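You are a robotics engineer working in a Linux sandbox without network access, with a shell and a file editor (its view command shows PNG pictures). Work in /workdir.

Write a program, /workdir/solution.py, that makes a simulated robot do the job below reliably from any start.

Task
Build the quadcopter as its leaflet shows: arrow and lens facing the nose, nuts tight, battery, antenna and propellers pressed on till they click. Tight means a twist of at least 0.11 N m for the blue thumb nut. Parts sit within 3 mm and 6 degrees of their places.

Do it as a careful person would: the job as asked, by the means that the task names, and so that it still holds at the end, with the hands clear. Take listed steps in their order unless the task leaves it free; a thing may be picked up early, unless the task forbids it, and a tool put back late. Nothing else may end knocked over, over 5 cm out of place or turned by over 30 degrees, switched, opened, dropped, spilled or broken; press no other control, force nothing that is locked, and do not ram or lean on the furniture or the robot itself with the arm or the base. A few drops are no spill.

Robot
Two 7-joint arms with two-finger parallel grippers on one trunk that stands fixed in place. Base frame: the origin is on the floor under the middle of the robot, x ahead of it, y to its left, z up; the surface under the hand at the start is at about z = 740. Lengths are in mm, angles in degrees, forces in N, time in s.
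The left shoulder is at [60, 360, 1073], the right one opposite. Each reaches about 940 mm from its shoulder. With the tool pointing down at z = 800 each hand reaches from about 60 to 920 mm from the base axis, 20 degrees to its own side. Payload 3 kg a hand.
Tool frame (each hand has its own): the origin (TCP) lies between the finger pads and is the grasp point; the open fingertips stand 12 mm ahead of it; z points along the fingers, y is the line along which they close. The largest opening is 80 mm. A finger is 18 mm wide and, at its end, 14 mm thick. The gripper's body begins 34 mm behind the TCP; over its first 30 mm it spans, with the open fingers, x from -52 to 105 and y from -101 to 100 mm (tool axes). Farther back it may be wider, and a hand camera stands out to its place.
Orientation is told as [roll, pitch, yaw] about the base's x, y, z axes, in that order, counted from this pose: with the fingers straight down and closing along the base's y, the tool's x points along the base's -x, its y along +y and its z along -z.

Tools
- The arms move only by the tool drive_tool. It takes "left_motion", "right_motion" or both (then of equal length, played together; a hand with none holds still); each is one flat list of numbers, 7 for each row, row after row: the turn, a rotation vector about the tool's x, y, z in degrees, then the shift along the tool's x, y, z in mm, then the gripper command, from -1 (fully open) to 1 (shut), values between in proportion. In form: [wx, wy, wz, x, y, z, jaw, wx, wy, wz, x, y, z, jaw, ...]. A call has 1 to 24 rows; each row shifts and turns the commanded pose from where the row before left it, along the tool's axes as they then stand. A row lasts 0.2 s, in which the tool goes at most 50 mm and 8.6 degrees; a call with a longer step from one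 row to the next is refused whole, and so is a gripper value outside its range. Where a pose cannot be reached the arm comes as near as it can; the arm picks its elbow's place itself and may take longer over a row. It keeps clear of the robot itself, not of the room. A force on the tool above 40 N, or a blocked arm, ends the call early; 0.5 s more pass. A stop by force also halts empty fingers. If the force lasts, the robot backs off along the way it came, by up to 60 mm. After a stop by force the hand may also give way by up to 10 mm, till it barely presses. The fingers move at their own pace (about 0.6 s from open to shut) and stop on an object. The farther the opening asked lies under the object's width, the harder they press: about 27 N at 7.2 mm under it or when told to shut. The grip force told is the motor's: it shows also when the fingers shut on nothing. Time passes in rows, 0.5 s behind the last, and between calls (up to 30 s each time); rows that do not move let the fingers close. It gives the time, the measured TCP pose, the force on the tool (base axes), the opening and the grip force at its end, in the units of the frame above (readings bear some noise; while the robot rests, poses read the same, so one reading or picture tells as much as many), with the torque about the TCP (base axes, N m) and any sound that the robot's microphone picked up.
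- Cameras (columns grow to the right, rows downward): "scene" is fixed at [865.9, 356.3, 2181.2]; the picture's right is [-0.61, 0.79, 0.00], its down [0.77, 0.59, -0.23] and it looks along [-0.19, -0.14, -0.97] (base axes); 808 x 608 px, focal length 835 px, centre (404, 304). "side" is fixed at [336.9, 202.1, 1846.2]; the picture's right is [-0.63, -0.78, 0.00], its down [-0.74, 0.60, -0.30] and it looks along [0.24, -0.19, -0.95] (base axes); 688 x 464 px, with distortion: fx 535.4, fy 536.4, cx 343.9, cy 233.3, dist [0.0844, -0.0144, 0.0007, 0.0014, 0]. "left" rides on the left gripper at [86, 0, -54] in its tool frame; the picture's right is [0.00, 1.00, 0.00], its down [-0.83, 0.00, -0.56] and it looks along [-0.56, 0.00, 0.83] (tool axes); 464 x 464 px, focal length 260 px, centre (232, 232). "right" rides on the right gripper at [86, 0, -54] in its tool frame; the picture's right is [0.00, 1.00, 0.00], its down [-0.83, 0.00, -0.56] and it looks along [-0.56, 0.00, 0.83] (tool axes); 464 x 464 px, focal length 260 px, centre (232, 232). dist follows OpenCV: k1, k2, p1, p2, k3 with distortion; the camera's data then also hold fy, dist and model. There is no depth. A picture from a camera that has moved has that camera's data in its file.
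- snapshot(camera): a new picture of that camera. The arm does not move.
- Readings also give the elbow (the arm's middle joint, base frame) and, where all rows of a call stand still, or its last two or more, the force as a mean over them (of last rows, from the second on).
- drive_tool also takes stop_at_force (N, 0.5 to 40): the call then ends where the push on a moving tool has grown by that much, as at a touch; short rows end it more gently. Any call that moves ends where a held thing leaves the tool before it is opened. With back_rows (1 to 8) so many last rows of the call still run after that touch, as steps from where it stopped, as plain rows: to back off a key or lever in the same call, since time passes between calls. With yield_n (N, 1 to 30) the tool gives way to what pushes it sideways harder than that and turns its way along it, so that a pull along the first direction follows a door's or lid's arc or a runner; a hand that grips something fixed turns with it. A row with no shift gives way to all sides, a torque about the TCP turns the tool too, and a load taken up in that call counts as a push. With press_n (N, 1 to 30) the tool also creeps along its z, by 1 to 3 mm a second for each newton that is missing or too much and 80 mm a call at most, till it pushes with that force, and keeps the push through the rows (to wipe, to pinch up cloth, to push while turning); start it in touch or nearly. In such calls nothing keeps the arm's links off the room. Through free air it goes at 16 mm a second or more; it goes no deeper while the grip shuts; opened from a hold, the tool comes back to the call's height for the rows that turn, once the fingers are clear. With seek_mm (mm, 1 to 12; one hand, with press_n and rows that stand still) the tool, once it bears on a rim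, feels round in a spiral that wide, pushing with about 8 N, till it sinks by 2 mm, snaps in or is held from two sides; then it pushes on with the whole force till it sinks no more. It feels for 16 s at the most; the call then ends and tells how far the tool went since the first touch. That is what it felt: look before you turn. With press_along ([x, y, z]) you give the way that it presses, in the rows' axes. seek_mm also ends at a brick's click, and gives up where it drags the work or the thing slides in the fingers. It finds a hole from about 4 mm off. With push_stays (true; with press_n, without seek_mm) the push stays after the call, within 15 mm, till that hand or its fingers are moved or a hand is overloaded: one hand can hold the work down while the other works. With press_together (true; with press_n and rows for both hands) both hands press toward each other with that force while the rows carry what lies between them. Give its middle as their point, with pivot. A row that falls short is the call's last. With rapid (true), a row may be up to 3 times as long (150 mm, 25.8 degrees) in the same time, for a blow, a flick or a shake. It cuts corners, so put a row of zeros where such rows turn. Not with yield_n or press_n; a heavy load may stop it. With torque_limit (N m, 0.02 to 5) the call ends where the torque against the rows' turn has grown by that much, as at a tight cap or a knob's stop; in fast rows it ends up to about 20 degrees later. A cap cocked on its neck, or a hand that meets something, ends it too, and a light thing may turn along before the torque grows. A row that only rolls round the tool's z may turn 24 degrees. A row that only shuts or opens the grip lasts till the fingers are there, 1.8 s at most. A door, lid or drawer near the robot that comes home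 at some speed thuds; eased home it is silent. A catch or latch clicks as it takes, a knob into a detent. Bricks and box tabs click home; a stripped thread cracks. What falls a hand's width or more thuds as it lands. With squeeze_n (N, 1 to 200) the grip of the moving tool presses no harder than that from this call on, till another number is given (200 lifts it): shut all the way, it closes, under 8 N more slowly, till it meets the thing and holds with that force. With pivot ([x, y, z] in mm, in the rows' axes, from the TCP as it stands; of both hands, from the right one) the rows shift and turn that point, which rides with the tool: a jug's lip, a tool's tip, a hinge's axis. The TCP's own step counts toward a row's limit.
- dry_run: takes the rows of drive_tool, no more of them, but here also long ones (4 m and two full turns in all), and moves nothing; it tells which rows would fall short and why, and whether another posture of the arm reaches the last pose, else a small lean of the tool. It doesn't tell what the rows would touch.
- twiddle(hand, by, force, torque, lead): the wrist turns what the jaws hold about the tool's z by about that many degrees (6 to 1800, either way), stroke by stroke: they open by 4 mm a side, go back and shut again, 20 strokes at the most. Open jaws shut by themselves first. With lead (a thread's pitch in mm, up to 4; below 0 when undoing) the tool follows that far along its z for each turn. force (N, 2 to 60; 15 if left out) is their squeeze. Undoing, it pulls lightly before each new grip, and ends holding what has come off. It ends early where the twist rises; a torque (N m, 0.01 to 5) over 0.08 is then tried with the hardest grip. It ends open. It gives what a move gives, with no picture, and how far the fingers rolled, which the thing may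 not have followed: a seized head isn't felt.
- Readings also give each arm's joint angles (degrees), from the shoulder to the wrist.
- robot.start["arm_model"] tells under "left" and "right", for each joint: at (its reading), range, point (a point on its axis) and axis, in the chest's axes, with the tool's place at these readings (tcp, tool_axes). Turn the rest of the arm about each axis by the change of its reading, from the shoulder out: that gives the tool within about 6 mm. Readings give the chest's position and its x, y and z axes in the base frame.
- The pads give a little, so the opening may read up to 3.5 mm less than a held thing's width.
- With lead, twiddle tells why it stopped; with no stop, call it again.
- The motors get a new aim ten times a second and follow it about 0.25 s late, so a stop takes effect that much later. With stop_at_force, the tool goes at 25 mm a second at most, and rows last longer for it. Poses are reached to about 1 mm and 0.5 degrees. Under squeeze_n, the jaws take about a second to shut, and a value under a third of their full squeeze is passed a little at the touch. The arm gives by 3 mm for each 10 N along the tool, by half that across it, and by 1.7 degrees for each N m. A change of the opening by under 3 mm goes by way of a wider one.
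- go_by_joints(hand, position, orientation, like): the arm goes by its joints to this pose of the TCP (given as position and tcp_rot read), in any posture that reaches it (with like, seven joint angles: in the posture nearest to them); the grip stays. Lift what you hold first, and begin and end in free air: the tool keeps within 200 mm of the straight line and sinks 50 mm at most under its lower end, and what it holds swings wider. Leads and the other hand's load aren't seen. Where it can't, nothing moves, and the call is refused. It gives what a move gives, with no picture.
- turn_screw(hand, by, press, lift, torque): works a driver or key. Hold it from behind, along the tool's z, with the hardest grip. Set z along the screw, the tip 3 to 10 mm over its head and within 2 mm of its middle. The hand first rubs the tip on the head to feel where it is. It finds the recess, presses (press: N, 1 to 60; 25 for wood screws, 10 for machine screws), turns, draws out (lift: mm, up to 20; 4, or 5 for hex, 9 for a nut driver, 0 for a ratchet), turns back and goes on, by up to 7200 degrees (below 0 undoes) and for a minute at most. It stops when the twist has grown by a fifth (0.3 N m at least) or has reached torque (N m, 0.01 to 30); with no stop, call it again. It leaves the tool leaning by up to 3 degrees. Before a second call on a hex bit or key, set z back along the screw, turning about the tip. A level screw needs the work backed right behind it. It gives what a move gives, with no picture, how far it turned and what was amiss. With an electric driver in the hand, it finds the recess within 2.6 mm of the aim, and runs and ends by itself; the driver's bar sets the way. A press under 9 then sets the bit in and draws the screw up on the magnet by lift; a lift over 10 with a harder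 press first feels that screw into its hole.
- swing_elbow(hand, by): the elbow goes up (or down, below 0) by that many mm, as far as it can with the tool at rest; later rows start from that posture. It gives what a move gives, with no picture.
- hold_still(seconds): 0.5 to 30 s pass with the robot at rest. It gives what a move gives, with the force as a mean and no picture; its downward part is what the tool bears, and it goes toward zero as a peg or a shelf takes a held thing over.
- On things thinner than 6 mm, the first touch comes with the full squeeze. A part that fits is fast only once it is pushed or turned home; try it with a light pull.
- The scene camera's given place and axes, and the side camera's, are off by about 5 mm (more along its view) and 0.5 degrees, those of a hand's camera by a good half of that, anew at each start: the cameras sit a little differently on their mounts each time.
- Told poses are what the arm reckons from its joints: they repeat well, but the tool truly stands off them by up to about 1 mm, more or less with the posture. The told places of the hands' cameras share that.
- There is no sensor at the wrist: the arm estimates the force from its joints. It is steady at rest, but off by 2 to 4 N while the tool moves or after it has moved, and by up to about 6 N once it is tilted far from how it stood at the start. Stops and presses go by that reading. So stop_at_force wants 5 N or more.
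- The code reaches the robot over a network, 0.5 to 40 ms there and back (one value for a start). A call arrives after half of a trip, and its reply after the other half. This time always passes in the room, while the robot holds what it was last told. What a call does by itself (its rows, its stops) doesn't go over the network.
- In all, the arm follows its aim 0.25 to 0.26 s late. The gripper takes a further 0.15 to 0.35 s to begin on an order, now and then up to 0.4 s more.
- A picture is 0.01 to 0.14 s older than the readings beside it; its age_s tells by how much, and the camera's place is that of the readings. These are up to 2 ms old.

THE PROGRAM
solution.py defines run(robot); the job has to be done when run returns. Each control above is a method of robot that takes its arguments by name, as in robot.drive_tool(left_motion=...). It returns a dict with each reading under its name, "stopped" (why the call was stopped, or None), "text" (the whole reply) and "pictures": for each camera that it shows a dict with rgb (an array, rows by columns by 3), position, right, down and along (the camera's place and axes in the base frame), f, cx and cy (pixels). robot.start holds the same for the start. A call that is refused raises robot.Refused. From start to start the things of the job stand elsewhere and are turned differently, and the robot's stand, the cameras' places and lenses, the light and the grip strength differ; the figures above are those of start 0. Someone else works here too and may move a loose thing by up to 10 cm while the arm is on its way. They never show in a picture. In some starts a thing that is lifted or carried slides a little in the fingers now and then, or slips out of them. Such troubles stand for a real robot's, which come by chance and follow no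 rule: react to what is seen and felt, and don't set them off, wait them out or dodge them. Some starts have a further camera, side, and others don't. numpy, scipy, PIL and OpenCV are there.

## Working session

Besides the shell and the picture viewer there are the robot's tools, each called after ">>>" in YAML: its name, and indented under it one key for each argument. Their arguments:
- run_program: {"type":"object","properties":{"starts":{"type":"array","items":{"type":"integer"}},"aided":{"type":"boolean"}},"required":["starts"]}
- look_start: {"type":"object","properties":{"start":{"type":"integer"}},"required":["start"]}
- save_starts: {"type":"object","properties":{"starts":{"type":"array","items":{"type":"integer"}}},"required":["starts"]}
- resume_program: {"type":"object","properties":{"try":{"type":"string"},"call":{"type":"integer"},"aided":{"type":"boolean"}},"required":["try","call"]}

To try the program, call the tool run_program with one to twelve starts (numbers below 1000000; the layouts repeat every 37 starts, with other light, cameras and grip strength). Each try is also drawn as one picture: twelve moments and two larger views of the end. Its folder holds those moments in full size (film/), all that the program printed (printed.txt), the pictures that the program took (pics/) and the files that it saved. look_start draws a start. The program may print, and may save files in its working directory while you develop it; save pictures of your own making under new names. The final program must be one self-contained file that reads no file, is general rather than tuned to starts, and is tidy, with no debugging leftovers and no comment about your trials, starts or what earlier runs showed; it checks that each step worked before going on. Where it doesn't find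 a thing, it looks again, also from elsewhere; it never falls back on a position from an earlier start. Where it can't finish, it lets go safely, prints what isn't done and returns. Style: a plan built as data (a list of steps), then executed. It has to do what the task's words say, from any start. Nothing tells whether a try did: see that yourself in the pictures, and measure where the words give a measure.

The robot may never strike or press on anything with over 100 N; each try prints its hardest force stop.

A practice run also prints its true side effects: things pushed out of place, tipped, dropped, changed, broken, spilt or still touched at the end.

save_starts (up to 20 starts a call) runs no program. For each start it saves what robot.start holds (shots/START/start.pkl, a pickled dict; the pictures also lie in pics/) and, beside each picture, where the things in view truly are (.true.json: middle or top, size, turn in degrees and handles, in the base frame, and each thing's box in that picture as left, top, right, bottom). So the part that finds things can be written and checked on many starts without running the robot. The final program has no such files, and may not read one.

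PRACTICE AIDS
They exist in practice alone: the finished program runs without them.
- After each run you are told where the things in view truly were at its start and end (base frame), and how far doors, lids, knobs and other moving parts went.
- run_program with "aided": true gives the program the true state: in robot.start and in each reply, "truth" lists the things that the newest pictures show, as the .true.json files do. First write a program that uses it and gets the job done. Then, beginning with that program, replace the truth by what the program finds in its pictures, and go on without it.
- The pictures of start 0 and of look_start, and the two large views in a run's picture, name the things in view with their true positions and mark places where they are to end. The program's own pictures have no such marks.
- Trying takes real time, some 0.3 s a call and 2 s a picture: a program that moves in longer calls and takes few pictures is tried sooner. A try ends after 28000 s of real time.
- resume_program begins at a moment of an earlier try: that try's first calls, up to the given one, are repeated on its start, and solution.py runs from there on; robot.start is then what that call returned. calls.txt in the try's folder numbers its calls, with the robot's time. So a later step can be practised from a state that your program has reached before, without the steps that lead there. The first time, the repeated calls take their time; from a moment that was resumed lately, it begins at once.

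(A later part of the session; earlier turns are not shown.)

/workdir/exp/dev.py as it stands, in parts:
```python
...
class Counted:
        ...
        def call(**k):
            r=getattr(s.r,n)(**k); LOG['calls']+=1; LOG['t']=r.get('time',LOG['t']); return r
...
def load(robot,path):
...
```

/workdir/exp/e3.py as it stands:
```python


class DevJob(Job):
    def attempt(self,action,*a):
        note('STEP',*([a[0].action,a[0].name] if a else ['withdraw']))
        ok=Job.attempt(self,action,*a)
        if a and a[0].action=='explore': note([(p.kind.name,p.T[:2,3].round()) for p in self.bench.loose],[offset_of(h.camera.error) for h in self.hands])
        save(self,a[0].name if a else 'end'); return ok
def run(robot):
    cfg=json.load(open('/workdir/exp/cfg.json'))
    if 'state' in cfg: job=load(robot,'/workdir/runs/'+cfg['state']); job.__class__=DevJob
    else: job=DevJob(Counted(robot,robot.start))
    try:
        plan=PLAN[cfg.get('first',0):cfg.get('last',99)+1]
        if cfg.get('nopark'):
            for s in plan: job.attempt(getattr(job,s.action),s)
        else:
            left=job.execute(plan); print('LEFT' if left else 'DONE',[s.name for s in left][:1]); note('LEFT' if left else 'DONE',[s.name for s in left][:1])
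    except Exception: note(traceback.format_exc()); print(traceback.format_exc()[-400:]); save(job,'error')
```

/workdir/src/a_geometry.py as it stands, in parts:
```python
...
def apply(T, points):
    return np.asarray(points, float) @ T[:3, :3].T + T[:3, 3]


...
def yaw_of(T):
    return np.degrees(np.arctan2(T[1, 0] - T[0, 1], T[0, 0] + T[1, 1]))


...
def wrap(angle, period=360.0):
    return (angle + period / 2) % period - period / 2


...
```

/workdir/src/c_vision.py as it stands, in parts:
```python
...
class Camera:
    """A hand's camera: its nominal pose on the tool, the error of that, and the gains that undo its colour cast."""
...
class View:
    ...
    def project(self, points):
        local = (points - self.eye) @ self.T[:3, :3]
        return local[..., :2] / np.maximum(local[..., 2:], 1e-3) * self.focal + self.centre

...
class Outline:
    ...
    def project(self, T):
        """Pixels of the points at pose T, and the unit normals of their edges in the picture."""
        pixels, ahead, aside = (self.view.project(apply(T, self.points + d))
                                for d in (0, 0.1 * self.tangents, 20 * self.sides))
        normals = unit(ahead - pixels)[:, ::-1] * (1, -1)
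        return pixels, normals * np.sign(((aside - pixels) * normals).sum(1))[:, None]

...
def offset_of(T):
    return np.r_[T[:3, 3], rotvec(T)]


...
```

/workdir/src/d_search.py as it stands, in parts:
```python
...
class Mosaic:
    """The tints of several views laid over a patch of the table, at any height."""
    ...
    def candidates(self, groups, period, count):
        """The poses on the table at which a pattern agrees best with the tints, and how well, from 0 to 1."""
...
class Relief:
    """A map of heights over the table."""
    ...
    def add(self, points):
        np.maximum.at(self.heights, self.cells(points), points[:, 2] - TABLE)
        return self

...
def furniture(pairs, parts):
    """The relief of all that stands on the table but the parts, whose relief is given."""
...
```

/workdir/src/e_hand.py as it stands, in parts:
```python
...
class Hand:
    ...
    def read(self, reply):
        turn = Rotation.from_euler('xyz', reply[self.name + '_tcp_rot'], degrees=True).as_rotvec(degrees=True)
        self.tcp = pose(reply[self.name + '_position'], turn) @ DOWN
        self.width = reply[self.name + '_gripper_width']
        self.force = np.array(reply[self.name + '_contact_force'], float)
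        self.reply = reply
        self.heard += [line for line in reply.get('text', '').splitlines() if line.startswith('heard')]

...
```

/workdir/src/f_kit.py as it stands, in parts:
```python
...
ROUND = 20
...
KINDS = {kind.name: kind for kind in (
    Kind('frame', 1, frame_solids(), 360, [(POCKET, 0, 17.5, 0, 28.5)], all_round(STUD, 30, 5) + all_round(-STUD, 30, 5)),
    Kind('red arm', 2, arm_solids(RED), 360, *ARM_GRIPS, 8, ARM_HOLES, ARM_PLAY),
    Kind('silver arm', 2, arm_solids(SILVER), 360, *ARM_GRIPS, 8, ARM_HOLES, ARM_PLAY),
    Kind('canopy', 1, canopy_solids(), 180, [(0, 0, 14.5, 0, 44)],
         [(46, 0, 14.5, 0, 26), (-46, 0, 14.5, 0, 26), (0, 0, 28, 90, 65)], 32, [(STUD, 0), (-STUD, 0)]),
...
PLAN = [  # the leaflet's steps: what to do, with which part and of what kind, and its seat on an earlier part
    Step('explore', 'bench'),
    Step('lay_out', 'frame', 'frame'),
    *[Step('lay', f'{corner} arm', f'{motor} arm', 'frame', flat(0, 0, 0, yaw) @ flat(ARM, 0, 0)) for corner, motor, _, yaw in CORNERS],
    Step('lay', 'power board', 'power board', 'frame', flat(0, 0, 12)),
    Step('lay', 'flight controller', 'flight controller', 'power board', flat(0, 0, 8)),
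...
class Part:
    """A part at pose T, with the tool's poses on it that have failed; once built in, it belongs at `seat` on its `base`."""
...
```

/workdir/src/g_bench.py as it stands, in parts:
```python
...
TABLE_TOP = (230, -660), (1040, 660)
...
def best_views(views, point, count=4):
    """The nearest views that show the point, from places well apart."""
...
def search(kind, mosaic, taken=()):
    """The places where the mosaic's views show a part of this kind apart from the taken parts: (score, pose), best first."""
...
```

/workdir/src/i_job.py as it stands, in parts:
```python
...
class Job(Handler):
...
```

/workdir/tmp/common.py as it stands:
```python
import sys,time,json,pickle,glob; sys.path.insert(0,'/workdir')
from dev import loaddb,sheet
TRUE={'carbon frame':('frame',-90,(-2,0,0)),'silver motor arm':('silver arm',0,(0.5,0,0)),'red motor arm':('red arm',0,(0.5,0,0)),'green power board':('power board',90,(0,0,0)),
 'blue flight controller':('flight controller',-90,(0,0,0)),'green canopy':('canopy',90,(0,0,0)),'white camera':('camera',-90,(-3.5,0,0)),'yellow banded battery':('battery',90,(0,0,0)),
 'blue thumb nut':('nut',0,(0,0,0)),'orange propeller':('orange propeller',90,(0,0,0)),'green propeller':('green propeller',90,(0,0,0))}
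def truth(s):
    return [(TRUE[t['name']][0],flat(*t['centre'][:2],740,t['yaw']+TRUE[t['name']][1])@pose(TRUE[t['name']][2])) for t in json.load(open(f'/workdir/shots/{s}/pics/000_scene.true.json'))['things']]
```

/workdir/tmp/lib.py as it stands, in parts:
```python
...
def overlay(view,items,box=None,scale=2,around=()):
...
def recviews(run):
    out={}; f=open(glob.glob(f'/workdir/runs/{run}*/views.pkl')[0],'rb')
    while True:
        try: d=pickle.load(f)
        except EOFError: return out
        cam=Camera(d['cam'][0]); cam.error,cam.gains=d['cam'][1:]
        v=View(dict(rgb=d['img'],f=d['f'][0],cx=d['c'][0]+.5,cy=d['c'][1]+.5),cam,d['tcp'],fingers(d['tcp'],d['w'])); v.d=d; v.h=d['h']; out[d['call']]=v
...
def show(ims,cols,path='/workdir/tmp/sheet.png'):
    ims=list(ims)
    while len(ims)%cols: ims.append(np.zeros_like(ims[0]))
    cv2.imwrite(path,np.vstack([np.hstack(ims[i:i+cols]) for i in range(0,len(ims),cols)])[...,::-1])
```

>>> run_program:
  starts: [1,2,3,5,6,8]
  aided: true

```text
start 1: the program ran to its end; ended at 54 s after 39 calls; force stops 0; side effects: none; picture: runs/026_start1/film.png
truly, at the start (base frame, mm): carbon frame middle [719.0, 160.0, 766.0], turned -70.0 degrees; red motor arm middle [779.0, 279.0, 760.0], turned -19.0 degrees; silver motor arm middle [588.0, 396.0, 760.0], turned 9.0 degrees; red motor arm middle [583.0, 453.0, 760.0], turned -2.0 degrees; silver motor arm middle [568.0, 280.0, 760.0], turned -90.0 degrees; green power board middle [735.0, 402.0, 748.0], turned 19.0 degrees; blue flight controller middle [842.0, 460.0, 744.0], turned -119.0 degrees; white camera middle [745.0, -186.0, 754.0], turned 150.0 degrees; green canopy middle [737.0, 537.0, 750.0], turned -106.0 degrees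; orange propeller middle [616.0, -78.0, 745.0], turned -74.0 degrees; green propeller middle [685.0, 53.0, 745.0], turned 91.0 degrees; orange propeller middle [898.0, -267.0, 745.0], turned 58.0 degrees; green propeller middle [604.0, -15.0, 745.0], turned -90.0 degrees; blue thumb nut middle [802.0, 34.0, 746.0], turned -177.0 degrees; blue thumb nut middle [670.0, -202.0, 746.0], turned 147.0 degrees; yellow banded battery middle [774.0, -98.0, 753.0], turned 110.0 degrees
truly, at the end (base frame, mm): carbon frame middle [719.0, 160.0, 766.0], turned -70.0 degrees; red motor arm middle [779.0, 279.0, 760.0], turned -19.0 degrees; silver motor arm middle [588.0, 396.0, 760.0], turned 9.0 degrees; red motor arm middle [583.0, 453.0, 760.0], turned -2.0 degrees; silver motor arm middle [568.0, 280.0, 760.0], turned -90.0 degrees; green power board middle [735.0, 402.0, 748.0], turned 19.0 degrees; blue flight controller middle [842.0, 460.0, 744.0], turned -119.0 degrees; white camera middle [745.0, -186.0, 754.0], turned 150.0 degrees; green canopy middle [737.0, 537.0, 750.0], turned -106.0 degrees; orange propeller middle [616.0, -78.0, 745.0], turned -74.0 degrees; green propeller middle [685.0, 53.0, 745.0], turned 91.0 degrees; orange propeller middle [898.0, -267.0, 745.0], turned 58.0 degrees; green propeller middle [604.0, -15.0, 745.0], turned -90.0 degrees; blue thumb nut middle [802.0, 34.0, 746.0], turned -177.0 degrees; blue thumb nut middle [670.0, -202.0, 746.0], turned 147.0 degrees; yellow banded battery middle [774.0, -98.0, 753.0], turned 110.0 degrees

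start 2: the program ran to its end; ended at 54 s after 39 calls; force stops 0; side effects: none; picture: runs/026_start2/film.png
truly, at the start (base frame, mm): carbon frame middle [664.0, -32.0, 766.0], turned -168.0 degrees; red motor arm middle [706.0, 441.0, 760.0], turned -178.0 degrees; silver motor arm middle [461.0, 152.0, 760.0], turned 139.0 degrees; red motor arm middle [518.0, 386.0, 760.0], turned -19.0 degrees; silver motor arm middle [644.0, 304.0, 760.0], turned 1.0 degrees; green power board middle [590.0, 119.0, 748.0], turned 82.0 degrees; blue flight controller middle [492.0, 243.0, 744.0], turned -172.0 degrees; white camera middle [485.0, -20.0, 754.0], turned -48.0 degrees; green canopy middle [844.0, 347.0, 750.0], turned 137.0 degrees; orange propeller middle [517.0, 49.0, 745.0], turned 89.0 degrees; green propeller middle [638.0, -190.0, 745.0], turned 73.0 degrees; orange propeller middle [498.0, -125.0, 745.0], turned 115.0 degrees; green propeller middle [565.0, -318.0, 745.0], turned -38.0 degrees; blue thumb nut middle [460.0, -366.0, 746.0], turned 142.0 degrees; blue thumb nut middle [666.0, -259.0, 746.0], turned -101.0 degrees; yellow banded battery middle [785.0, -299.0, 753.0], turned 34.0 degrees
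truly, at the end (base frame, mm): carbon frame middle [664.0, -32.0, 766.0], turned -168.0 degrees; red motor arm middle [706.0, 441.0, 760.0], turned -178.0 degrees; silver motor arm middle [461.0, 152.0, 760.0], turned 139.0 degrees; red motor arm middle [518.0, 386.0, 760.0], turned -19.0 degrees; silver motor arm middle [644.0, 304.0, 760.0], turned 1.0 degrees; green power board middle [590.0, 119.0, 748.0], turned 82.0 degrees; blue flight controller middle [492.0, 243.0, 744.0], turned -172.0 degrees; white camera middle [485.0, -20.0, 754.0], turned -48.0 degrees; green canopy middle [844.0, 347.0, 750.0], turned 137.0 degrees; orange propeller middle [517.0, 49.0, 745.0], turned 89.0 degrees; green propeller middle [638.0, -190.0, 745.0], turned 73.0 degrees; orange propeller middle [498.0, -125.0, 745.0], turned 115.0 degrees; green propeller middle [565.0, -318.0, 745.0], turned -38.0 degrees; blue thumb nut middle [460.0, -366.0, 746.0], turned 142.0 degrees; blue thumb nut middle [666.0, -259.0, 746.0], turned -101.0 degrees; yellow banded battery middle [785.0, -299.0, 753.0], turned 34.0 degrees

start 3: the program ran to its end; ended at 54 s after 39 calls; force stops 0; side effects: none; picture: runs/026_start3/film.png
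truly, at the start (base frame, mm): carbon frame middle [658.0, -29.0, 766.0], turned 167.0 degrees; red motor arm middle [579.0, 191.0, 760.0], turned -102.0 degrees; silver motor arm middle [364.0, 62.0, 760.0], turned 66.0 degrees; red motor arm middle [432.0, 304.0, 760.0], turned -85.0 degrees; silver motor arm middle [509.0, 74.0, 760.0], turned -176.0 degrees; green power board middle [784.0, 353.0, 748.0], turned -113.0 degrees; blue flight controller middle [578.0, 336.0, 744.0], turned 118.0 degrees; white camera middle [780.0, -343.0, 754.0], turned -30.0 degrees; green canopy middle [668.0, 189.0, 750.0], turned -18.0 degrees; orange propeller middle [528.0, -253.0, 745.0], turned -116.0 degrees; green propeller middle [554.0, -105.0, 745.0], turned 15.0 degrees; orange propeller middle [478.0, -144.0, 745.0], turned -154.0 degrees; green propeller middle [812.0, -273.0, 745.0], turned -109.0 degrees; blue thumb nut middle [662.0, -183.0, 746.0], turned -148.0 degrees; blue thumb nut middle [742.0, -401.0, 746.0], turned -160.0 degrees; yellow banded battery middle [417.0, -322.0, 753.0], turned -107.0 degrees
truly, at the end (base frame, mm): carbon frame middle [658.0, -29.0, 766.0], turned 167.0 degrees; red motor arm middle [579.0, 191.0, 760.0], turned -102.0 degrees; silver motor arm middle [364.0, 62.0, 760.0], turned 66.0 degrees; red motor arm middle [432.0, 304.0, 760.0], turned -85.0 degrees; silver motor arm middle [509.0, 74.0, 760.0], turned -176.0 degrees; green power board middle [784.0, 353.0, 748.0], turned -113.0 degrees; blue flight controller middle [578.0, 336.0, 744.0], turned 118.0 degrees; white camera middle [780.0, -343.0, 754.0], turned -30.0 degrees; green canopy middle [668.0, 189.0, 750.0], turned -18.0 degrees; orange propeller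 middle [528.0, -253.0, 745.0], turned -116.0 degrees; green propeller middle [554.0, -105.0, 745.0], turned 15.0 degrees; orange propeller middle [478.0, -144.0, 745.0], turned -154.0 degrees; green propeller middle [812.0, -273.0, 745.0], turned -109.0 degrees; blue thumb nut middle [662.0, -183.0, 746.0], turned -148.0 degrees; blue thumb nut middle [742.0, -401.0, 746.0], turned -160.0 degrees; yellow banded battery middle [417.0, -322.0, 753.0], turned -107.0 degrees

start 5: the program ran to its end; ended at 54 s after 39 calls; force stops 0; side effects: none; picture: runs/026_start5/film.png
truly, at the start (base frame, mm): carbon frame middle [489.0, -16.0, 766.0], turned -60.0 degrees; red motor arm middle [812.0, 444.0, 760.0], turned -153.0 degrees; silver motor arm middle [627.0, 191.0, 760.0], turned 148.0 degrees; red motor arm middle [754.0, 207.0, 760.0], turned 107.0 degrees; silver motor arm middle [923.0, 310.0, 760.0], turned -131.0 degrees; green power board middle [719.0, -11.0, 748.0], turned -79.0 degrees; blue flight controller middle [519.0, 316.0, 744.0], turned 178.0 degrees; white camera middle [630.0, -4.0, 754.0], turned 93.0 degrees; green canopy middle [749.0, 321.0, 750.0], turned -99.0 degrees; orange propeller middle [781.0, -164.0, 745.0], turned 180.0 degrees; green propeller middle [667.0, -165.0, 745.0], turned -94.0 degrees; orange propeller middle [605.0, -273.0, 745.0], turned -98.0 degrees; green propeller middle [557.0, -354.0, 745.0], turned -108.0 degrees; blue thumb nut middle [857.0, -349.0, 746.0], turned 132.0 degrees; blue thumb nut middle [747.0, -372.0, 746.0], turned 45.0 degrees; yellow banded battery middle [497.0, -192.0, 753.0], turned 16.0 degrees
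truly, at the end (base frame, mm): carbon frame middle [489.0, -16.0, 766.0], turned -60.0 degrees; red motor arm middle [812.0, 444.0, 760.0], turned -153.0 degrees; silver motor arm middle [627.0, 191.0, 760.0], turned 148.0 degrees; red motor arm middle [754.0, 207.0, 760.0], turned 107.0 degrees; silver motor arm middle [923.0, 310.0, 760.0], turned -131.0 degrees; green power board middle [719.0, -11.0, 748.0], turned -79.0 degrees; blue flight controller middle [519.0, 316.0, 744.0], turned 178.0 degrees; white camera middle [630.0, -4.0, 754.0], turned 93.0 degrees; green canopy middle [749.0, 321.0, 750.0], turned -99.0 degrees; orange propeller middle [781.0, -164.0, 745.0], turned 180.0 degrees; green propeller middle [667.0, -165.0, 745.0], turned -94.0 degrees; orange propeller middle [605.0, -273.0, 745.0], turned -98.0 degrees; green propeller middle [557.0, -354.0, 745.0], turned -108.0 degrees; blue thumb nut middle [857.0, -349.0, 746.0], turned 132.0 degrees; blue thumb nut middle [747.0, -372.0, 746.0], turned 45.0 degrees; yellow banded battery middle [497.0, -192.0, 753.0], turned 16.0 degrees

start 6: the program ran to its end; ended at 54 s after 39 calls; force stops 0; side effects: none; picture: runs/026_start6/film.png
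truly, at the start (base frame, mm): carbon frame middle [647.0, 64.0, 766.0], turned -86.0 degrees; red motor arm middle [605.0, 230.0, 760.0], turned 2.0 degrees; silver motor arm middle [675.0, 461.0, 760.0], turned -52.0 degrees; red motor arm middle [473.0, 11.0, 760.0], turned 95.0 degrees; silver motor arm middle [591.0, 178.0, 760.0], turned -1.0 degrees; green power board middle [726.0, 232.0, 748.0], turned -14.0 degrees; blue flight controller middle [763.0, 495.0, 744.0], turned 81.0 degrees; white camera middle [780.0, 111.0, 754.0], turned -27.0 degrees; green canopy middle [846.0, 377.0, 750.0], turned 124.0 degrees; orange propeller middle [793.0, -240.0, 746.0], turned -86.0 degrees; green propeller middle [583.0, -136.0, 745.0], turned -129.0 degrees; orange propeller middle [677.0, -153.0, 745.0], turned 9.0 degrees; green propeller middle [781.0, -65.0, 745.0], turned 3.0 degrees; blue thumb nut middle [665.0, -324.0, 746.0], turned -92.0 degrees; blue thumb nut middle [730.0, -124.0, 746.0], turned -125.0 degrees; yellow banded battery middle [545.0, -292.0, 753.0], turned -141.0 degrees
truly, at the end (base frame, mm): carbon frame middle [647.0, 64.0, 766.0], turned -86.0 degrees; red motor arm middle [605.0, 230.0, 760.0], turned 2.0 degrees; silver motor arm middle [675.0, 461.0, 760.0], turned -52.0 degrees; red motor arm middle [473.0, 11.0, 760.0], turned 95.0 degrees; silver motor arm middle [591.0, 178.0, 760.0], turned -1.0 degrees; green power board middle [726.0, 232.0, 748.0], turned -14.0 degrees; blue flight controller middle [763.0, 495.0, 744.0], turned 81.0 degrees; white camera middle [780.0, 111.0, 754.0], turned -27.0 degrees; green canopy middle [846.0, 377.0, 750.0], turned 124.0 degrees; orange propeller middle [793.0, -240.0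, 746.0], turned -86.0 degrees; green propeller middle [583.0, -136.0, 745.0], turned -129.0 degrees; orange propeller middle [677.0, -153.0, 745.0], turned 9.0 degrees; green propeller middle [781.0, -65.0, 745.0], turned 3.0 degrees; blue thumb nut middle [665.0, -324.0, 746.0], turned -92.0 degrees; blue thumb nut middle [730.0, -124.0, 746.0], turned -125.0 degrees; yellow banded battery middle [545.0, -292.0, 753.0], turned -141.0 degrees

start 8: the program ran to its end; ended at 53 s after 39 calls; force stops 0; side effects: none; picture: runs/026_start8/film.png
truly, at the start (base frame, mm): carbon frame middle [464.0, -93.0, 766.0], turned 37.0 degrees; red motor arm middle [567.0, 188.0, 760.0], turned 77.0 degrees; silver motor arm middle [844.0, 382.0, 760.0], turned 89.0 degrees; red motor arm middle [681.0, 222.0, 760.0], turned -127.0 degrees; silver motor arm middle [476.0, 446.0, 760.0], turned -12.0 degrees; green power board middle [683.0, 450.0, 748.0], turned -99.0 degrees; blue flight controller middle [752.0, 340.0, 744.0], turned 99.0 degrees; white camera middle [643.0, -183.0, 754.0], turned 54.0 degrees; green canopy middle [716.0, 74.0, 750.0], turned 24.0 degrees; orange propeller middle [580.0, -294.0, 745.0], turned -128.0 degrees; green propeller middle [625.0, -98.0, 745.0], turned -59.0 degrees; orange propeller middle [909.0, -351.0, 745.0], turned 116.0 degrees; green propeller middle [410.0, -299.0, 745.0], turned -94.0 degrees; blue thumb nut middle [718.0, -94.0, 746.0], turned -137.0 degrees; blue thumb nut middle [684.0, -420.0, 746.0], turned 81.0 degrees; yellow banded battery middle [563.0, 54.0, 753.0], turned -78.0 degrees
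truly, at the end (base frame, mm): carbon frame middle [464.0, -93.0, 766.0], turned 37.0 degrees; red motor arm middle [567.0, 188.0, 760.0], turned 77.0 degrees; silver motor arm middle [844.0, 382.0, 760.0], turned 89.0 degrees; red motor arm middle [681.0, 222.0, 760.0], turned -127.0 degrees; silver motor arm middle [476.0, 446.0, 760.0], turned -12.0 degrees; green power board middle [683.0, 450.0, 748.0], turned -99.0 degrees; blue flight controller middle [752.0, 340.0, 744.0], turned 99.0 degrees; white camera middle [643.0, -183.0, 754.0], turned 54.0 degrees; green canopy middle [716.0, 74.0, 750.0], turned 24.0 degrees; orange propeller middle [580.0, -294.0, 745.0], turned -128.0 degrees; green propeller middle [625.0, -98.0, 745.0], turned -59.0 degrees; orange propeller middle [909.0, -351.0, 745.0], turned 116.0 degrees; green propeller middle [410.0, -299.0, 745.0], turned -94.0 degrees; blue thumb nut middle [718.0, -94.0, 746.0], turned -137.0 degrees; blue thumb nut middle [684.0, -420.0, 746.0], turned 81.0 degrees; yellow banded battery middle [563.0, 54.0, 753.0], turned -78.0 degrees
```

```bash
cd /workdir; ls runs | tail -8
```

```text
024_start0
025_start0
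026_start1
026_start2
026_start3
026_start5
026_start6
026_start8
```

```bash
cd /workdir
cat > tmp/t13.py <<'E'
exec(open('tmp/lib.py').read())
import sys,re
for d in sorted(sum((glob.glob(f'runs/{r}_start*') for r in sys.argv[1:]),[]),key=lambda d:int(d.split('start')[1])):
    s=int(d.split('start')[1]); f=sorted(glob.glob(d+'/state_*.pkl'),key=lambda f:int(re.findall(r'\d+',f)[-1]))[0]; st=pickle.load(open(f,'rb'))
    L=list(st['loose']); bad=[]; E=[]
    for k,T in truth(s%37):
        c=[(np.linalg.norm((T-U)[:2,3]),i) for i,(kk,U) in enumerate(L) if kk==k]
        if not c or min(c)[0]>8: bad.append(('MISS',k,T[:2,3].round())); continue
        e,i=min(c); U=L.pop(i)[1]; a=abs(wrap(yaw_of(inv(T)@U),KINDS[k].period)) if KINDS[k].period!=ROUND else 0; E.append((e,a))
        if a>8: bad.append(('YAW',k,a))
    print(s,st['calls'],np.max(E,0),bad,[(k,T[:2,3].round()) for k,T in L],[offset_of(h['cam'][1]).round(1) for h in st['hands']][:0])
E
python tmp/t13.py 026
```

```text
1 39 [3.08 1.1 ] [] [('antenna', array([846.,   2.]))] []
2 39 [1.59 0.54] [] [('antenna', array([ 781., -393.]))] []
3 39 [2.72 0.56] [] [('antenna', array([ 418., -169.]))] []
5 39 [1.46 0.7 ] [] [('antenna', array([ 653., -385.]))] []
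6 39 [1.56 1.64] [] [] []
8 39 [1.54 0.71] [] [('antenna', array([ 729., -261.]))] []
```

>>> run_program:
  starts: [7,9,10,11,12,13,14,15,16,17,21,25]
  aided: true

```text
start 7: the simulator could not run this start; take another

start 9: the program ran to its end; ended at 86 s after 39 calls; force stops 0; side effects: none; picture: runs/027_start9/film.png
truly, at the start (base frame, mm): carbon frame middle [669.0, -28.0, 766.0], turned -87.0 degrees; red motor arm middle [562.0, 250.0, 760.0], turned 61.0 degrees; silver motor arm middle [701.0, 175.0, 760.0], turned -158.0 degrees; red motor arm middle [715.0, 331.0, 760.0], turned -178.0 degrees; silver motor arm middle [566.0, 80.0, 760.0], turned 170.0 degrees; green power board middle [858.0, 295.0, 748.0], turned -8.0 degrees; blue flight controller middle [780.0, 421.0, 744.0], turned 155.0 degrees; white camera middle [768.0, -205.0, 754.0], turned -73.0 degrees; green canopy middle [749.0, 81.0, 750.0], turned 107.0 degrees; orange propeller middle [544.0, -282.0, 745.0], turned 82.0 degrees; green propeller middle [507.0, -171.0, 745.0], turned 99.0 degrees; orange propeller middle [639.0, -363.0, 745.0], turned -120.0 degrees; green propeller middle [858.0, -380.0, 745.0], turned -111.0 degrees; blue thumb nut middle [734.0, -143.0, 746.0], turned 134.0 degrees; blue thumb nut middle [847.0, -316.0, 746.0], turned 108.0 degrees; yellow banded battery middle [673.0, -124.0, 753.0], turned -179.0 degrees
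truly, at the end (base frame, mm): carbon frame middle [669.0, -28.0, 766.0], turned -87.0 degrees; red motor arm middle [562.0, 250.0, 760.0], turned 61.0 degrees; silver motor arm middle [701.0, 175.0, 760.0], turned -158.0 degrees; red motor arm middle [715.0, 331.0, 760.0], turned -178.0 degrees; silver motor arm middle [566.0, 80.0, 760.0], turned 170.0 degrees; green power board middle [858.0, 295.0, 748.0], turned -8.0 degrees; blue flight controller middle [780.0, 421.0, 744.0], turned 155.0 degrees; white camera middle [768.0, -205.0, 754.0], turned -73.0 degrees; green canopy middle [749.0, 81.0, 750.0], turned 107.0 degrees; orange propeller middle [544.0, -282.0, 745.0], turned 82.0 degrees; green propeller middle [507.0, -171.0, 745.0], turned 99.0 degrees; orange propeller middle [639.0, -363.0, 745.0], turned -120.0 degrees; green propeller middle [858.0, -380.0, 745.0], turned -111.0 degrees; blue thumb nut middle [734.0, -143.0, 746.0], turned 134.0 degrees; blue thumb nut middle [847.0, -316.0, 746.0], turned 108.0 degrees; yellow banded battery middle [673.0, -124.0, 753.0], turned -179.0 degrees

start 10: the program ran to its end; ended at 120 s after 39 calls; force stops 0; side effects: none; picture: runs/027_start10/film.png
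truly, at the start (base frame, mm): carbon frame middle [562.0, -4.0, 766.0], turned 84.0 degrees; red motor arm middle [540.0, 151.0, 760.0], turned 142.0 degrees; silver motor arm middle [593.0, 412.0, 760.0], turned -13.0 degrees; red motor arm middle [780.0, 478.0, 760.0], turned -39.0 degrees; silver motor arm middle [578.0, 296.0, 760.0], turned 120.0 degrees; green power board middle [648.0, 141.0, 748.0], turned -176.0 degrees; blue flight controller middle [778.0, 369.0, 744.0], turned 100.0 degrees; white camera middle [887.0, -285.0, 754.0], turned -101.0 degrees; green canopy middle [757.0, 274.0, 750.0], turned -131.0 degrees; orange propeller middle [627.0, -332.0, 745.0], turned -80.0 degrees; green propeller middle [582.0, -251.0, 745.0], turned -90.0 degrees; orange propeller middle [427.0, -154.0, 745.0], turned -96.0 degrees; green propeller middle [731.0, -51.0, 745.0], turned 64.0 degrees; blue thumb nut middle [728.0, -130.0, 746.0], turned -172.0 degrees; blue thumb nut middle [640.0, -162.0, 746.0], turned 179.0 degrees; yellow banded battery middle [782.0, -183.0, 753.0], turned -106.0 degrees
truly, at the end (base frame, mm): carbon frame middle [562.0, -4.0, 766.0], turned 84.0 degrees; red motor arm middle [540.0, 151.0, 760.0], turned 142.0 degrees; silver motor arm middle [593.0, 412.0, 760.0], turned -13.0 degrees; red motor arm middle [780.0, 478.0, 760.0], turned -39.0 degrees; silver motor arm middle [578.0, 296.0, 760.0], turned 120.0 degrees; green power board middle [648.0, 141.0, 748.0], turned -176.0 degrees; blue flight controller middle [778.0, 369.0, 744.0], turned 100.0 degrees; white camera middle [887.0, -285.0, 754.0], turned -101.0 degrees; green canopy middle [757.0, 274.0, 750.0], turned -131.0 degrees; orange propeller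 middle [627.0, -332.0, 745.0], turned -80.0 degrees; green propeller middle [582.0, -251.0, 745.0], turned -90.0 degrees; orange propeller middle [427.0, -154.0, 745.0], turned -96.0 degrees; green propeller middle [731.0, -51.0, 745.0], turned 64.0 degrees; blue thumb nut middle [728.0, -130.0, 746.0], turned -172.0 degrees; blue thumb nut middle [640.0, -162.0, 746.0], turned 179.0 degrees; yellow banded battery middle [782.0, -183.0, 753.0], turned -106.0 degrees

start 11: the simulator could not run this start; take another

start 12: the simulator could not run this start; take another

start 13: the program ran to its end; ended at 86 s after 39 calls; force stops 0; side effects: none; picture: runs/027_start13/film.png
truly, at the start (base frame, mm): carbon frame middle [583.0, -36.0, 766.0], turned 91.0 degrees; red motor arm middle [679.0, 81.0, 760.0], turned -7.0 degrees; silver motor arm middle [804.0, 468.0, 760.0], turned -75.0 degrees; red motor arm middle [562.0, 378.0, 760.0], turned -141.0 degrees; silver motor arm middle [508.0, 194.0, 760.0], turned -176.0 degrees; green power board middle [449.0, 46.0, 748.0], turned 180.0 degrees; blue flight controller middle [833.0, 352.0, 744.0], turned -93.0 degrees; white camera middle [618.0, -345.0, 754.0], turned -4.0 degrees; green canopy middle [719.0, 229.0, 750.0], turned 146.0 degrees; orange propeller middle [684.0, -131.0, 745.0], turned -108.0 degrees; green propeller middle [470.0, -183.0, 745.0], turned 18.0 degrees; orange propeller middle [704.0, -250.0, 745.0], turned 75.0 degrees; green propeller middle [467.0, -365.0, 745.0], turned 107.0 degrees; blue thumb nut middle [837.0, -320.0, 746.0], turned 93.0 degrees; blue thumb nut middle [801.0, -371.0, 746.0], turned 165.0 degrees; yellow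 banded battery middle [554.0, -260.0, 753.0], turned 152.0 degrees
truly, at the end (base frame, mm): carbon frame middle [583.0, -36.0, 766.0], turned 91.0 degrees; red motor arm middle [679.0, 81.0, 760.0], turned -7.0 degrees; silver motor arm middle [804.0, 468.0, 760.0], turned -75.0 degrees; red motor arm middle [562.0, 378.0, 760.0], turned -141.0 degrees; silver motor arm middle [508.0, 194.0, 760.0], turned -176.0 degrees; green power board middle [449.0, 46.0, 748.0], turned 180.0 degrees; blue flight controller middle [833.0, 352.0, 744.0], turned -93.0 degrees; white camera middle [618.0, -345.0, 754.0], turned -4.0 degrees; green canopy middle [719.0, 229.0, 750.0], turned 146.0 degrees; orange propeller middle [684.0, -131.0, 745.0], turned -108.0 degrees; green propeller middle [470.0, -183.0, 745.0], turned 18.0 degrees; orange propeller middle [704.0, -250.0, 745.0], turned 75.0 degrees; green propeller middle [467.0, -365.0, 745.0], turned 107.0 degrees; blue thumb nut middle [837.0, -320.0, 746.0], turned 93.0 degrees; blue thumb nut middle [801.0, -371.0, 746.0], turned 165.0 degrees; yellow banded battery middle [554.0, -260.0, 753.0], turned 152.0 degrees

start 14: the program ran to its end; ended at 121 s after 39 calls; force stops 0; side effects: none; picture: runs/027_start14/film.png
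truly, at the start (base frame, mm): carbon frame middle [589.0, 37.0, 766.0], turned 175.0 degrees; red motor arm middle [553.0, 193.0, 760.0], turned -18.0 degrees; silver motor arm middle [707.0, 246.0, 760.0], turned -61.0 degrees; red motor arm middle [796.0, 130.0, 760.0], turned 164.0 degrees; silver motor arm middle [683.0, 467.0, 760.0], turned -60.0 degrees; green power board middle [749.0, 45.0, 748.0], turned -80.0 degrees; blue flight controller middle [919.0, 335.0, 744.0], turned -41.0 degrees; white camera middle [539.0, -108.0, 754.0], turned -79.0 degrees; green canopy middle [803.0, 320.0, 750.0], turned 168.0 degrees; orange propeller middle [674.0, -93.0, 745.0], turned 78.0 degrees; green propeller middle [930.0, -242.0, 745.0], turned 50.0 degrees; orange propeller middle [609.0, -397.0, 745.0], turned 91.0 degrees; green propeller middle [642.0, -297.0, 745.0], turned -23.0 degrees; blue thumb nut middle [826.0, -253.0, 746.0], turned -150.0 degrees; blue thumb nut middle [585.0, -181.0, 746.0], turned 138.0 degrees; yellow banded battery middle [815.0, -70.0, 753.0], turned -116.0 degrees
truly, at the end (base frame, mm): carbon frame middle [589.0, 37.0, 766.0], turned 175.0 degrees; red motor arm middle [553.0, 193.0, 760.0], turned -18.0 degrees; silver motor arm middle [707.0, 246.0, 760.0], turned -61.0 degrees; red motor arm middle [796.0, 130.0, 760.0], turned 164.0 degrees; silver motor arm middle [683.0, 467.0, 760.0], turned -60.0 degrees; green power board middle [749.0, 45.0, 748.0], turned -80.0 degrees; blue flight controller middle [919.0, 335.0, 744.0], turned -41.0 degrees; white camera middle [539.0, -108.0, 754.0], turned -79.0 degrees; green canopy middle [803.0, 320.0, 750.0], turned 168.0 degrees; orange propeller middle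 [674.0, -93.0, 745.0], turned 78.0 degrees; green propeller middle [930.0, -242.0, 745.0], turned 50.0 degrees; orange propeller middle [609.0, -397.0, 745.0], turned 91.0 degrees; green propeller middle [642.0, -297.0, 745.0], turned -23.0 degrees; blue thumb nut middle [826.0, -253.0, 746.0], turned -150.0 degrees; blue thumb nut middle [585.0, -181.0, 746.0], turned 138.0 degrees; yellow banded battery middle [815.0, -70.0, 753.0], turned -116.0 degrees

start 15: the program ran to its end; ended at 99 s after 39 calls; force stops 0; side effects: none; picture: runs/027_start15/film.png
truly, at the start (base frame, mm): carbon frame middle [647.0, 56.0, 766.0], turned -70.0 degrees; red motor arm middle [431.0, 172.0, 760.0], turned -103.0 degrees; silver motor arm middle [606.0, 488.0, 760.0], turned -1.0 degrees; red motor arm middle [881.0, 333.0, 760.0], turned 74.0 degrees; silver motor arm middle [634.0, 316.0, 760.0], turned 30.0 degrees; green power board middle [703.0, 209.0, 748.0], turned 84.0 degrees; blue flight controller middle [668.0, 412.0, 744.0], turned -52.0 degrees; white camera middle [690.0, -136.0, 754.0], turned -88.0 degrees; green canopy middle [780.0, 418.0, 750.0], turned -89.0 degrees; orange propeller middle [460.0, 29.0, 745.0], turned 162.0 degrees; green propeller middle [443.0, -90.0, 745.0], turned 60.0 degrees; orange propeller middle [579.0, -227.0, 745.0], turned 53.0 degrees; green propeller middle [424.0, -267.0, 745.0], turned -61.0 degrees; blue thumb nut middle [730.0, -90.0, 746.0], turned -73.0 degrees; blue thumb nut middle [747.0, -408.0, 746.0], turned 157.0 degrees; yellow banded battery middle [687.0, -211.0, 753.0], turned -146.0 degrees
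truly, at the end (base frame, mm): carbon frame middle [647.0, 56.0, 766.0], turned -70.0 degrees; red motor arm middle [431.0, 172.0, 760.0], turned -103.0 degrees; silver motor arm middle [606.0, 488.0, 760.0], turned -1.0 degrees; red motor arm middle [881.0, 333.0, 760.0], turned 74.0 degrees; silver motor arm middle [634.0, 316.0, 760.0], turned 30.0 degrees; green power board middle [703.0, 209.0, 748.0], turned 84.0 degrees; blue flight controller middle [668.0, 412.0, 744.0], turned -52.0 degrees; white camera middle [690.0, -136.0, 754.0], turned -88.0 degrees; green canopy middle [780.0, 418.0, 750.0], turned -89.0 degrees; orange propeller middle [460.0, 29.0, 745.0], turned 162.0 degrees; green propeller middle [443.0, -90.0, 745.0], turned 60.0 degrees; orange propeller middle [579.0, -227.0, 745.0], turned 53.0 degrees; green propeller middle [424.0, -267.0, 745.0], turned -61.0 degrees; blue thumb nut middle [730.0, -90.0, 746.0], turned -73.0 degrees; blue thumb nut middle [747.0, -408.0, 746.0], turned 157.0 degrees; yellow banded battery middle [687.0, -211.0, 753.0], turned -146.0 degrees

start 16: the program ran to its end; ended at 88 s after 39 calls; force stops 0; side effects: none; picture: runs/027_start16/film.png
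truly, at the start (base frame, mm): carbon frame middle [662.0, -66.0, 766.0], turned -90.0 degrees; red motor arm middle [568.0, 136.0, 760.0], turned 38.0 degrees; silver motor arm middle [397.0, -45.0, 760.0], turned 92.0 degrees; red motor arm middle [601.0, 309.0, 760.0], turned 136.0 degrees; silver motor arm middle [584.0, 25.0, 760.0], turned -178.0 degrees; green power board middle [722.0, 56.0, 748.0], turned -75.0 degrees; blue flight controller middle [899.0, 197.0, 744.0], turned -72.0 degrees; white camera middle [676.0, -216.0, 754.0], turned 65.0 degrees; green canopy middle [721.0, 295.0, 750.0], turned 21.0 degrees; orange propeller middle [668.0, -312.0, 745.0], turned 89.0 degrees; green propeller middle [653.0, -168.0, 745.0], turned 89.0 degrees; orange propeller middle [419.0, -295.0, 745.0], turned -76.0 degrees; green propeller middle [492.0, -419.0, 745.0], turned -99.0 degrees; blue thumb nut middle [799.0, -469.0, 746.0], turned 119.0 degrees; blue thumb nut middle [543.0, -251.0, 746.0], turned 62.0 degrees; yellow banded battery middle [882.0, -336.0, 753.0], turned -15.0 degrees
truly, at the end (base frame, mm): carbon frame middle [662.0, -66.0, 766.0], turned -90.0 degrees; red motor arm middle [568.0, 136.0, 760.0], turned 38.0 degrees; silver motor arm middle [397.0, -45.0, 760.0], turned 92.0 degrees; red motor arm middle [601.0, 309.0, 760.0], turned 136.0 degrees; silver motor arm middle [584.0, 25.0, 760.0], turned -178.0 degrees; green power board middle [722.0, 56.0, 748.0], turned -75.0 degrees; blue flight controller middle [899.0, 197.0, 744.0], turned -72.0 degrees; white camera middle [676.0, -216.0, 754.0], turned 65.0 degrees; green canopy middle [721.0, 295.0, 750.0], turned 21.0 degrees; orange propeller middle [668.0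, -312.0, 745.0], turned 89.0 degrees; green propeller middle [653.0, -168.0, 745.0], turned 89.0 degrees; orange propeller middle [419.0, -295.0, 745.0], turned -76.0 degrees; green propeller middle [492.0, -419.0, 745.0], turned -99.0 degrees; blue thumb nut middle [799.0, -469.0, 746.0], turned 119.0 degrees; blue thumb nut middle [543.0, -251.0, 746.0], turned 62.0 degrees; yellow banded battery middle [882.0, -336.0, 753.0], turned -15.0 degrees

start 17: the simulator could not run this start; take another

start 21: the program ran to its end; ended at 100 s after 39 calls; force stops 0; side effects: none; picture: runs/027_start21/film.png
truly, at the start (base frame, mm): carbon frame middle [616.0, -69.0, 766.0], turned -90.0 degrees; red motor arm middle [627.0, 66.0, 760.0], turned 105.0 degrees; silver motor arm middle [565.0, 171.0, 760.0], turned 5.0 degrees; red motor arm middle [725.0, 395.0, 760.0], turned -12.0 degrees; silver motor arm middle [756.0, -79.0, 760.0], turned 91.0 degrees; green power board middle [707.0, 109.0, 748.0], turned -2.0 degrees; blue flight controller middle [524.0, 278.0, 744.0], turned 99.0 degrees; white camera middle [808.0, -362.0, 754.0], turned -173.0 degrees; green canopy middle [770.0, 262.0, 750.0], turned -165.0 degrees; orange propeller middle [648.0, -215.0, 745.0], turned 180.0 degrees; green propeller middle [452.0, -48.0, 745.0], turned -46.0 degrees; orange propeller middle [910.0, -319.0, 745.0], turned -90.0 degrees; green propeller middle [429.0, -407.0, 745.0], turned 124.0 degrees; blue thumb nut middle [664.0, -322.0, 746.0], turned 160.0 degrees; blue thumb nut middle [753.0, -303.0, 746.0], turned 44.0 degrees; yellow banded battery middle [582.0, -259.0, 753.0], turned 47.0 degrees
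truly, at the end (base frame, mm): carbon frame middle [616.0, -69.0, 766.0], turned -90.0 degrees; red motor arm middle [627.0, 66.0, 760.0], turned 105.0 degrees; silver motor arm middle [565.0, 171.0, 760.0], turned 5.0 degrees; red motor arm middle [725.0, 395.0, 760.0], turned -12.0 degrees; silver motor arm middle [756.0, -79.0, 760.0], turned 91.0 degrees; green power board middle [707.0, 109.0, 748.0], turned -2.0 degrees; blue flight controller middle [524.0, 278.0, 744.0], turned 99.0 degrees; white camera middle [808.0, -362.0, 754.0], turned -173.0 degrees; green canopy middle [770.0, 262.0, 750.0], turned -165.0 degrees; orange propeller middle [648.0, -215.0, 745.0], turned 180.0 degrees; green propeller middle [452.0, -48.0, 745.0], turned -46.0 degrees; orange propeller middle [910.0, -319.0, 745.0], turned -90.0 degrees; green propeller middle [429.0, -407.0, 745.0], turned 124.0 degrees; blue thumb nut middle [664.0, -322.0, 746.0], turned 160.0 degrees; blue thumb nut middle [753.0, -303.0, 746.0], turned 44.0 degrees; yellow banded battery middle [582.0, -259.0, 753.0], turned 47.0 degrees

start 25: the program did not end by itself; ended at 45 s after 33 calls; force stops 0; side effects: none; picture: runs/027_start25/film.png
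truly, at the start (base frame, mm): carbon frame middle [471.0, -38.0, 766.0], turned 6.0 degrees; red motor arm middle [650.0, 263.0, 760.0], turned 57.0 degrees; silver motor arm middle [797.0, 381.0, 760.0], turned 8.0 degrees; red motor arm middle [383.0, 253.0, 760.0], turned 29.0 degrees; silver motor arm middle [481.0, 149.0, 760.0], turned -85.0 degrees; green power board middle [598.0, -56.0, 748.0], turned 10.0 degrees; blue flight controller middle [569.0, 140.0, 744.0], turned 174.0 degrees; white camera middle [473.0, -508.0, 754.0], turned -169.0 degrees; green canopy middle [830.0, 266.0, 750.0], turned 74.0 degrees; orange propeller middle [604.0, -157.0, 745.0], turned -77.0 degrees; green propeller middle [448.0, -218.0, 745.0], turned 20.0 degrees; orange propeller middle [476.0, -371.0, 745.0], turned 57.0 degrees; green propeller middle [641.0, -312.0, 745.0], turned -154.0 degrees; blue thumb nut middle [731.0, -186.0, 746.0], turned -149.0 degrees; blue thumb nut middle [717.0, -492.0, 746.0], turned -126.0 degrees; yellow banded battery middle [932.0, -317.0, 753.0], turned 51.0 degrees
truly, at the end (base frame, mm): carbon frame middle [471.0, -38.0, 766.0], turned 6.0 degrees; red motor arm middle [650.0, 263.0, 760.0], turned 57.0 degrees; silver motor arm middle [797.0, 381.0, 760.0], turned 8.0 degrees; red motor arm middle [383.0, 253.0, 760.0], turned 29.0 degrees; silver motor arm middle [481.0, 149.0, 760.0], turned -85.0 degrees; green power board middle [598.0, -56.0, 748.0], turned 10.0 degrees; blue flight controller middle [569.0, 140.0, 744.0], turned 174.0 degrees; white camera middle [473.0, -508.0, 754.0], turned -169.0 degrees; green canopy middle [830.0, 266.0, 750.0], turned 74.0 degrees; orange propeller middle [604.0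, -157.0, 745.0], turned -77.0 degrees; green propeller middle [448.0, -218.0, 745.0], turned 20.0 degrees; orange propeller middle [476.0, -371.0, 745.0], turned 57.0 degrees; green propeller middle [641.0, -312.0, 745.0], turned -154.0 degrees; blue thumb nut middle [731.0, -186.0, 746.0], turned -149.0 degrees; blue thumb nut middle [717.0, -492.0, 746.0], turned -126.0 degrees; yellow banded battery middle [932.0, -317.0, 753.0], turned 51.0 degrees
```

```bash
cd /workdir; python tmp/t13.py 027; grep -h SETBACK runs/02[67]*/log.txt
```

```text
Traceback (most recent call last):
  File "/workdir/tmp/t13.py", line 4, in <module>
    s=int(d.split('start')[1]); f=sorted(glob.glob(d+'/state_*.pkl'),key=lambda f:int(re.findall(r'\d+',f)[-1]))[0]; st=pickle.load(open(f,'rb'))
                                  ~~~~~~~~~~~~~~~~~~~~~~~~~~~~~~~~~~~~~~~~~~~~~~~~~~~~~~~~~~~~~~~~~~~~~~~~~~~~~~^^^
IndexError: list index out of range
```

```bash
cd /workdir; free -m; nproc; cat /sys/fs/cgroup/memory.max /sys/fs/cgroup/memory.peak /sys/fs/cgroup/memory.events 2>/dev/null; ls runs/027_start25 runs/027_start7 runs/027_start11; cat runs/027_start25/printed.txt | tail; tail -3 runs/027_start25/calls.txt | cut -c1-200; df -h /workdir | tail -1; du -sh runs
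sed -i "s/f=sorted(glob.glob(d+'\/state_\*.pkl'),key=lambda f:int(re.findall(r'\\\\d+',f)\[-1\]))\[0\]; st/f=sorted(glob.glob(d+'\/state_*.pkl'),key=lambda f:int(re.findall(r'\\\\d+',f)[-1]))\n    if not f: continue\n    f=f[0]; st/" tmp/t13.py; python tmp/t13.py 027; grep -h SETBACK runs/02[67]*/log.txt
```

```text
               total        used        free      shared  buff/cache   available
Mem:            3984         306        3742          13         119        3677
Swap:              0           0           0
2
runs/027_start11:
log.txt
pics
printed.txt
solution.py
views.pkl

runs/027_start25:
calls.txt
film
film.png
log.txt
pics
printed.txt
solution.py
views.pkl

runs/027_start7:
log.txt
pics
printed.txt
solution.py
views.pkl
31 38.8 s drive_tool
32 38.9 s snapshot
33 44.6 s drive_tool
/dev/vda        252G  2.5G   79G   4% /
985M	runs
9 39 [2.31 1.01] [] [('antenna', array([ 858., -473.]))] []
10 39 [3.1  1.34] [] [] []
13 39 [0.96 0.7 ] [] [('antenna', array([ 617., -402.]))] []
14 39 [3.53 0.78] [] [('antenna', array([ 732., -162.]))] []
15 39 [1.67 0.54] [] [('antenna', array([ 637., -147.]))] []
16 39 [1.69 1.6 ] [('MISS', 'battery', array([ 882., -336.]))] [('antenna', array([446., -72.]))] []
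21 39 [1.9  3.69] [] [('antenna', array([ 700., -361.]))] []
```

```bash
cd /workdir && dmesg 2>/dev/null | grep -i -E "oom|killed" | tail -6
cat > tmp/t14.py <<'E'
exec(open('tmp/lib.py').read())
import sys,resource
def survey_pairs(d):
    V=recviews(d); st=pickle.load(open(f'runs/{d}/state_39.pkl','rb'))
    vs=list(V.values())[:16]; cams={}
    for h,hd in zip(('left','right'),st['hands']):
        c=Camera(hd['cam'][0]); c.error,c.gains=hd['cam'][1:]; cams[h]=c
    for v in vs: v.camera=cams[v.h]
    return [p for i in range(0,16,4) for p in zip(vs[i:i+2],vs[i+2:i+4])],st
mem=lambda: resource.getrusage(0).ru_maxrss//1024
if __name__=='__main__':
  print('mem',mem())
  for d in sys.argv[2:]:
    pairs,st=survey_pairs(d); views=[v for p in pairs for v in p]; print('mem',mem()); t=time.time()
    mosaic=Mosaic(views,*TABLE_TOP); taken=[]
    for kind in KINDS.values():
        r=search(kind,mosaic,taken); taken+=[Part(kind,T) for s,T in r[:kind.count] if s>0.36]
        if sys.argv[1]=='all' or kind.name in sys.argv[1]: print(d,kind.name,[(round(s,2),T[:2,3].round()) for s,T in r[:kind.count+2]], [(round(a,2),T[:2,3].round()) for T,a in mosaic.candidates(kind.pattern,kind.period,4)] if sys.argv[1]!='all' else '')
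    print('mem',mem(),time.time()-t)
    tops=Relief()
    for p in taken: tops.add(apply(p.T,p.kind.top))
    furniture(pairs,tops); print('mem',mem(),time.time()-t)
E
python tmp/t14.py antenna,battery 026_start6 027_start10 027_start16
```

```text
mem 379
mem 379
026_start6 battery [(0.6, array([ 545., -292.])), (0.13, array([238.,  56.])), (0.12, array([238.,  19.]))] [(0.6, array([ 545., -292.])), (0.52, array([242.,  18.])), (0.52, array([ 245., -620.])), (0.52, array([ 242., -192.]))]
026_start6 antenna [(0.07, array([ 922., -613.])), (0.05, array([1023.,  623.])), (0.05, array([648., 252.]))] [(0.57, array([958., 625.])), (0.56, array([ 920., -615.])), (0.55, array([465.,  70.])), (0.54, array([1020.,  625.]))]
mem 465 17.198530673980713
mem 554 19.36135458946228
mem 557
027_start10 battery [(0.56, array([ 783., -184.])), (0.12, array([ 238., -585.])), (0.11, array([ 238., -607.]))] [(0.73, array([ 782., -182.])), (0.5, array([ 238., -610.])), (0.5, array([ 238., -625.])), (0.5, array([ 238., -652.]))]
027_start10 antenna [(0.15, array([795., 447.])), (0.09, array([ 639., -612.])), (0.06, array([ 716., -223.]))] [(0.72, array([792., 445.])), (0.61, array([498., 188.])), (0.59, array([492., 172.])), (0.55, array([ 712., -218.]))]
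mem 557 15.538291931152344
mem 624 17.550006866455078
mem 624
027_start16 battery [(0.22, array([ 868., -332.]))] [(0.69, array([ 868., -332.])), (0.41, array([710., -58.])), (0.4, array([1000., -605.])), (0.39, array([1038., -618.]))]
027_start16 antenna [(0.63, array([446., -72.])), (0.19, array([ 598., -654.])), (0.11, array([ 542., -656.]))] [(0.86, array([445., -72.])), (0.59, array([ 542., -655.])), (0.58, array([ 598., -655.])), (0.57, array([230., 162.]))]
mem 624 15.768219470977783
mem 632 18.044094562530518
```

```bash
cd /workdir && cat > tmp/t15.py <<'E'
exec(open('tmp/t14.py').read().split("if __name__")[0])
ims=[]
for d,xy in (('026_start6',(465,70)),('027_start10',(792,445)),('027_start16',(882,-336))):
    pairs,st=survey_pairs(d); views=[v for p in pairs for v in p]; P=np.array([*xy,760.])
    for v in (best_views(views,P)*4)[:4]:
        ims.append(overlay(v,[],box=(v.project(P),150),scale=2.5))
show(ims,4)
E
python tmp/t15.py; python - <<'E'
import cv2,numpy as np
a=[cv2.imread(f'/workdir/shots/{s}/pics/000_scene.png') for s in (6,10)]
cv2.imwrite('/workdir/tmp/sheet2.png',np.hstack(a))
E
```

```text
(no output)
```

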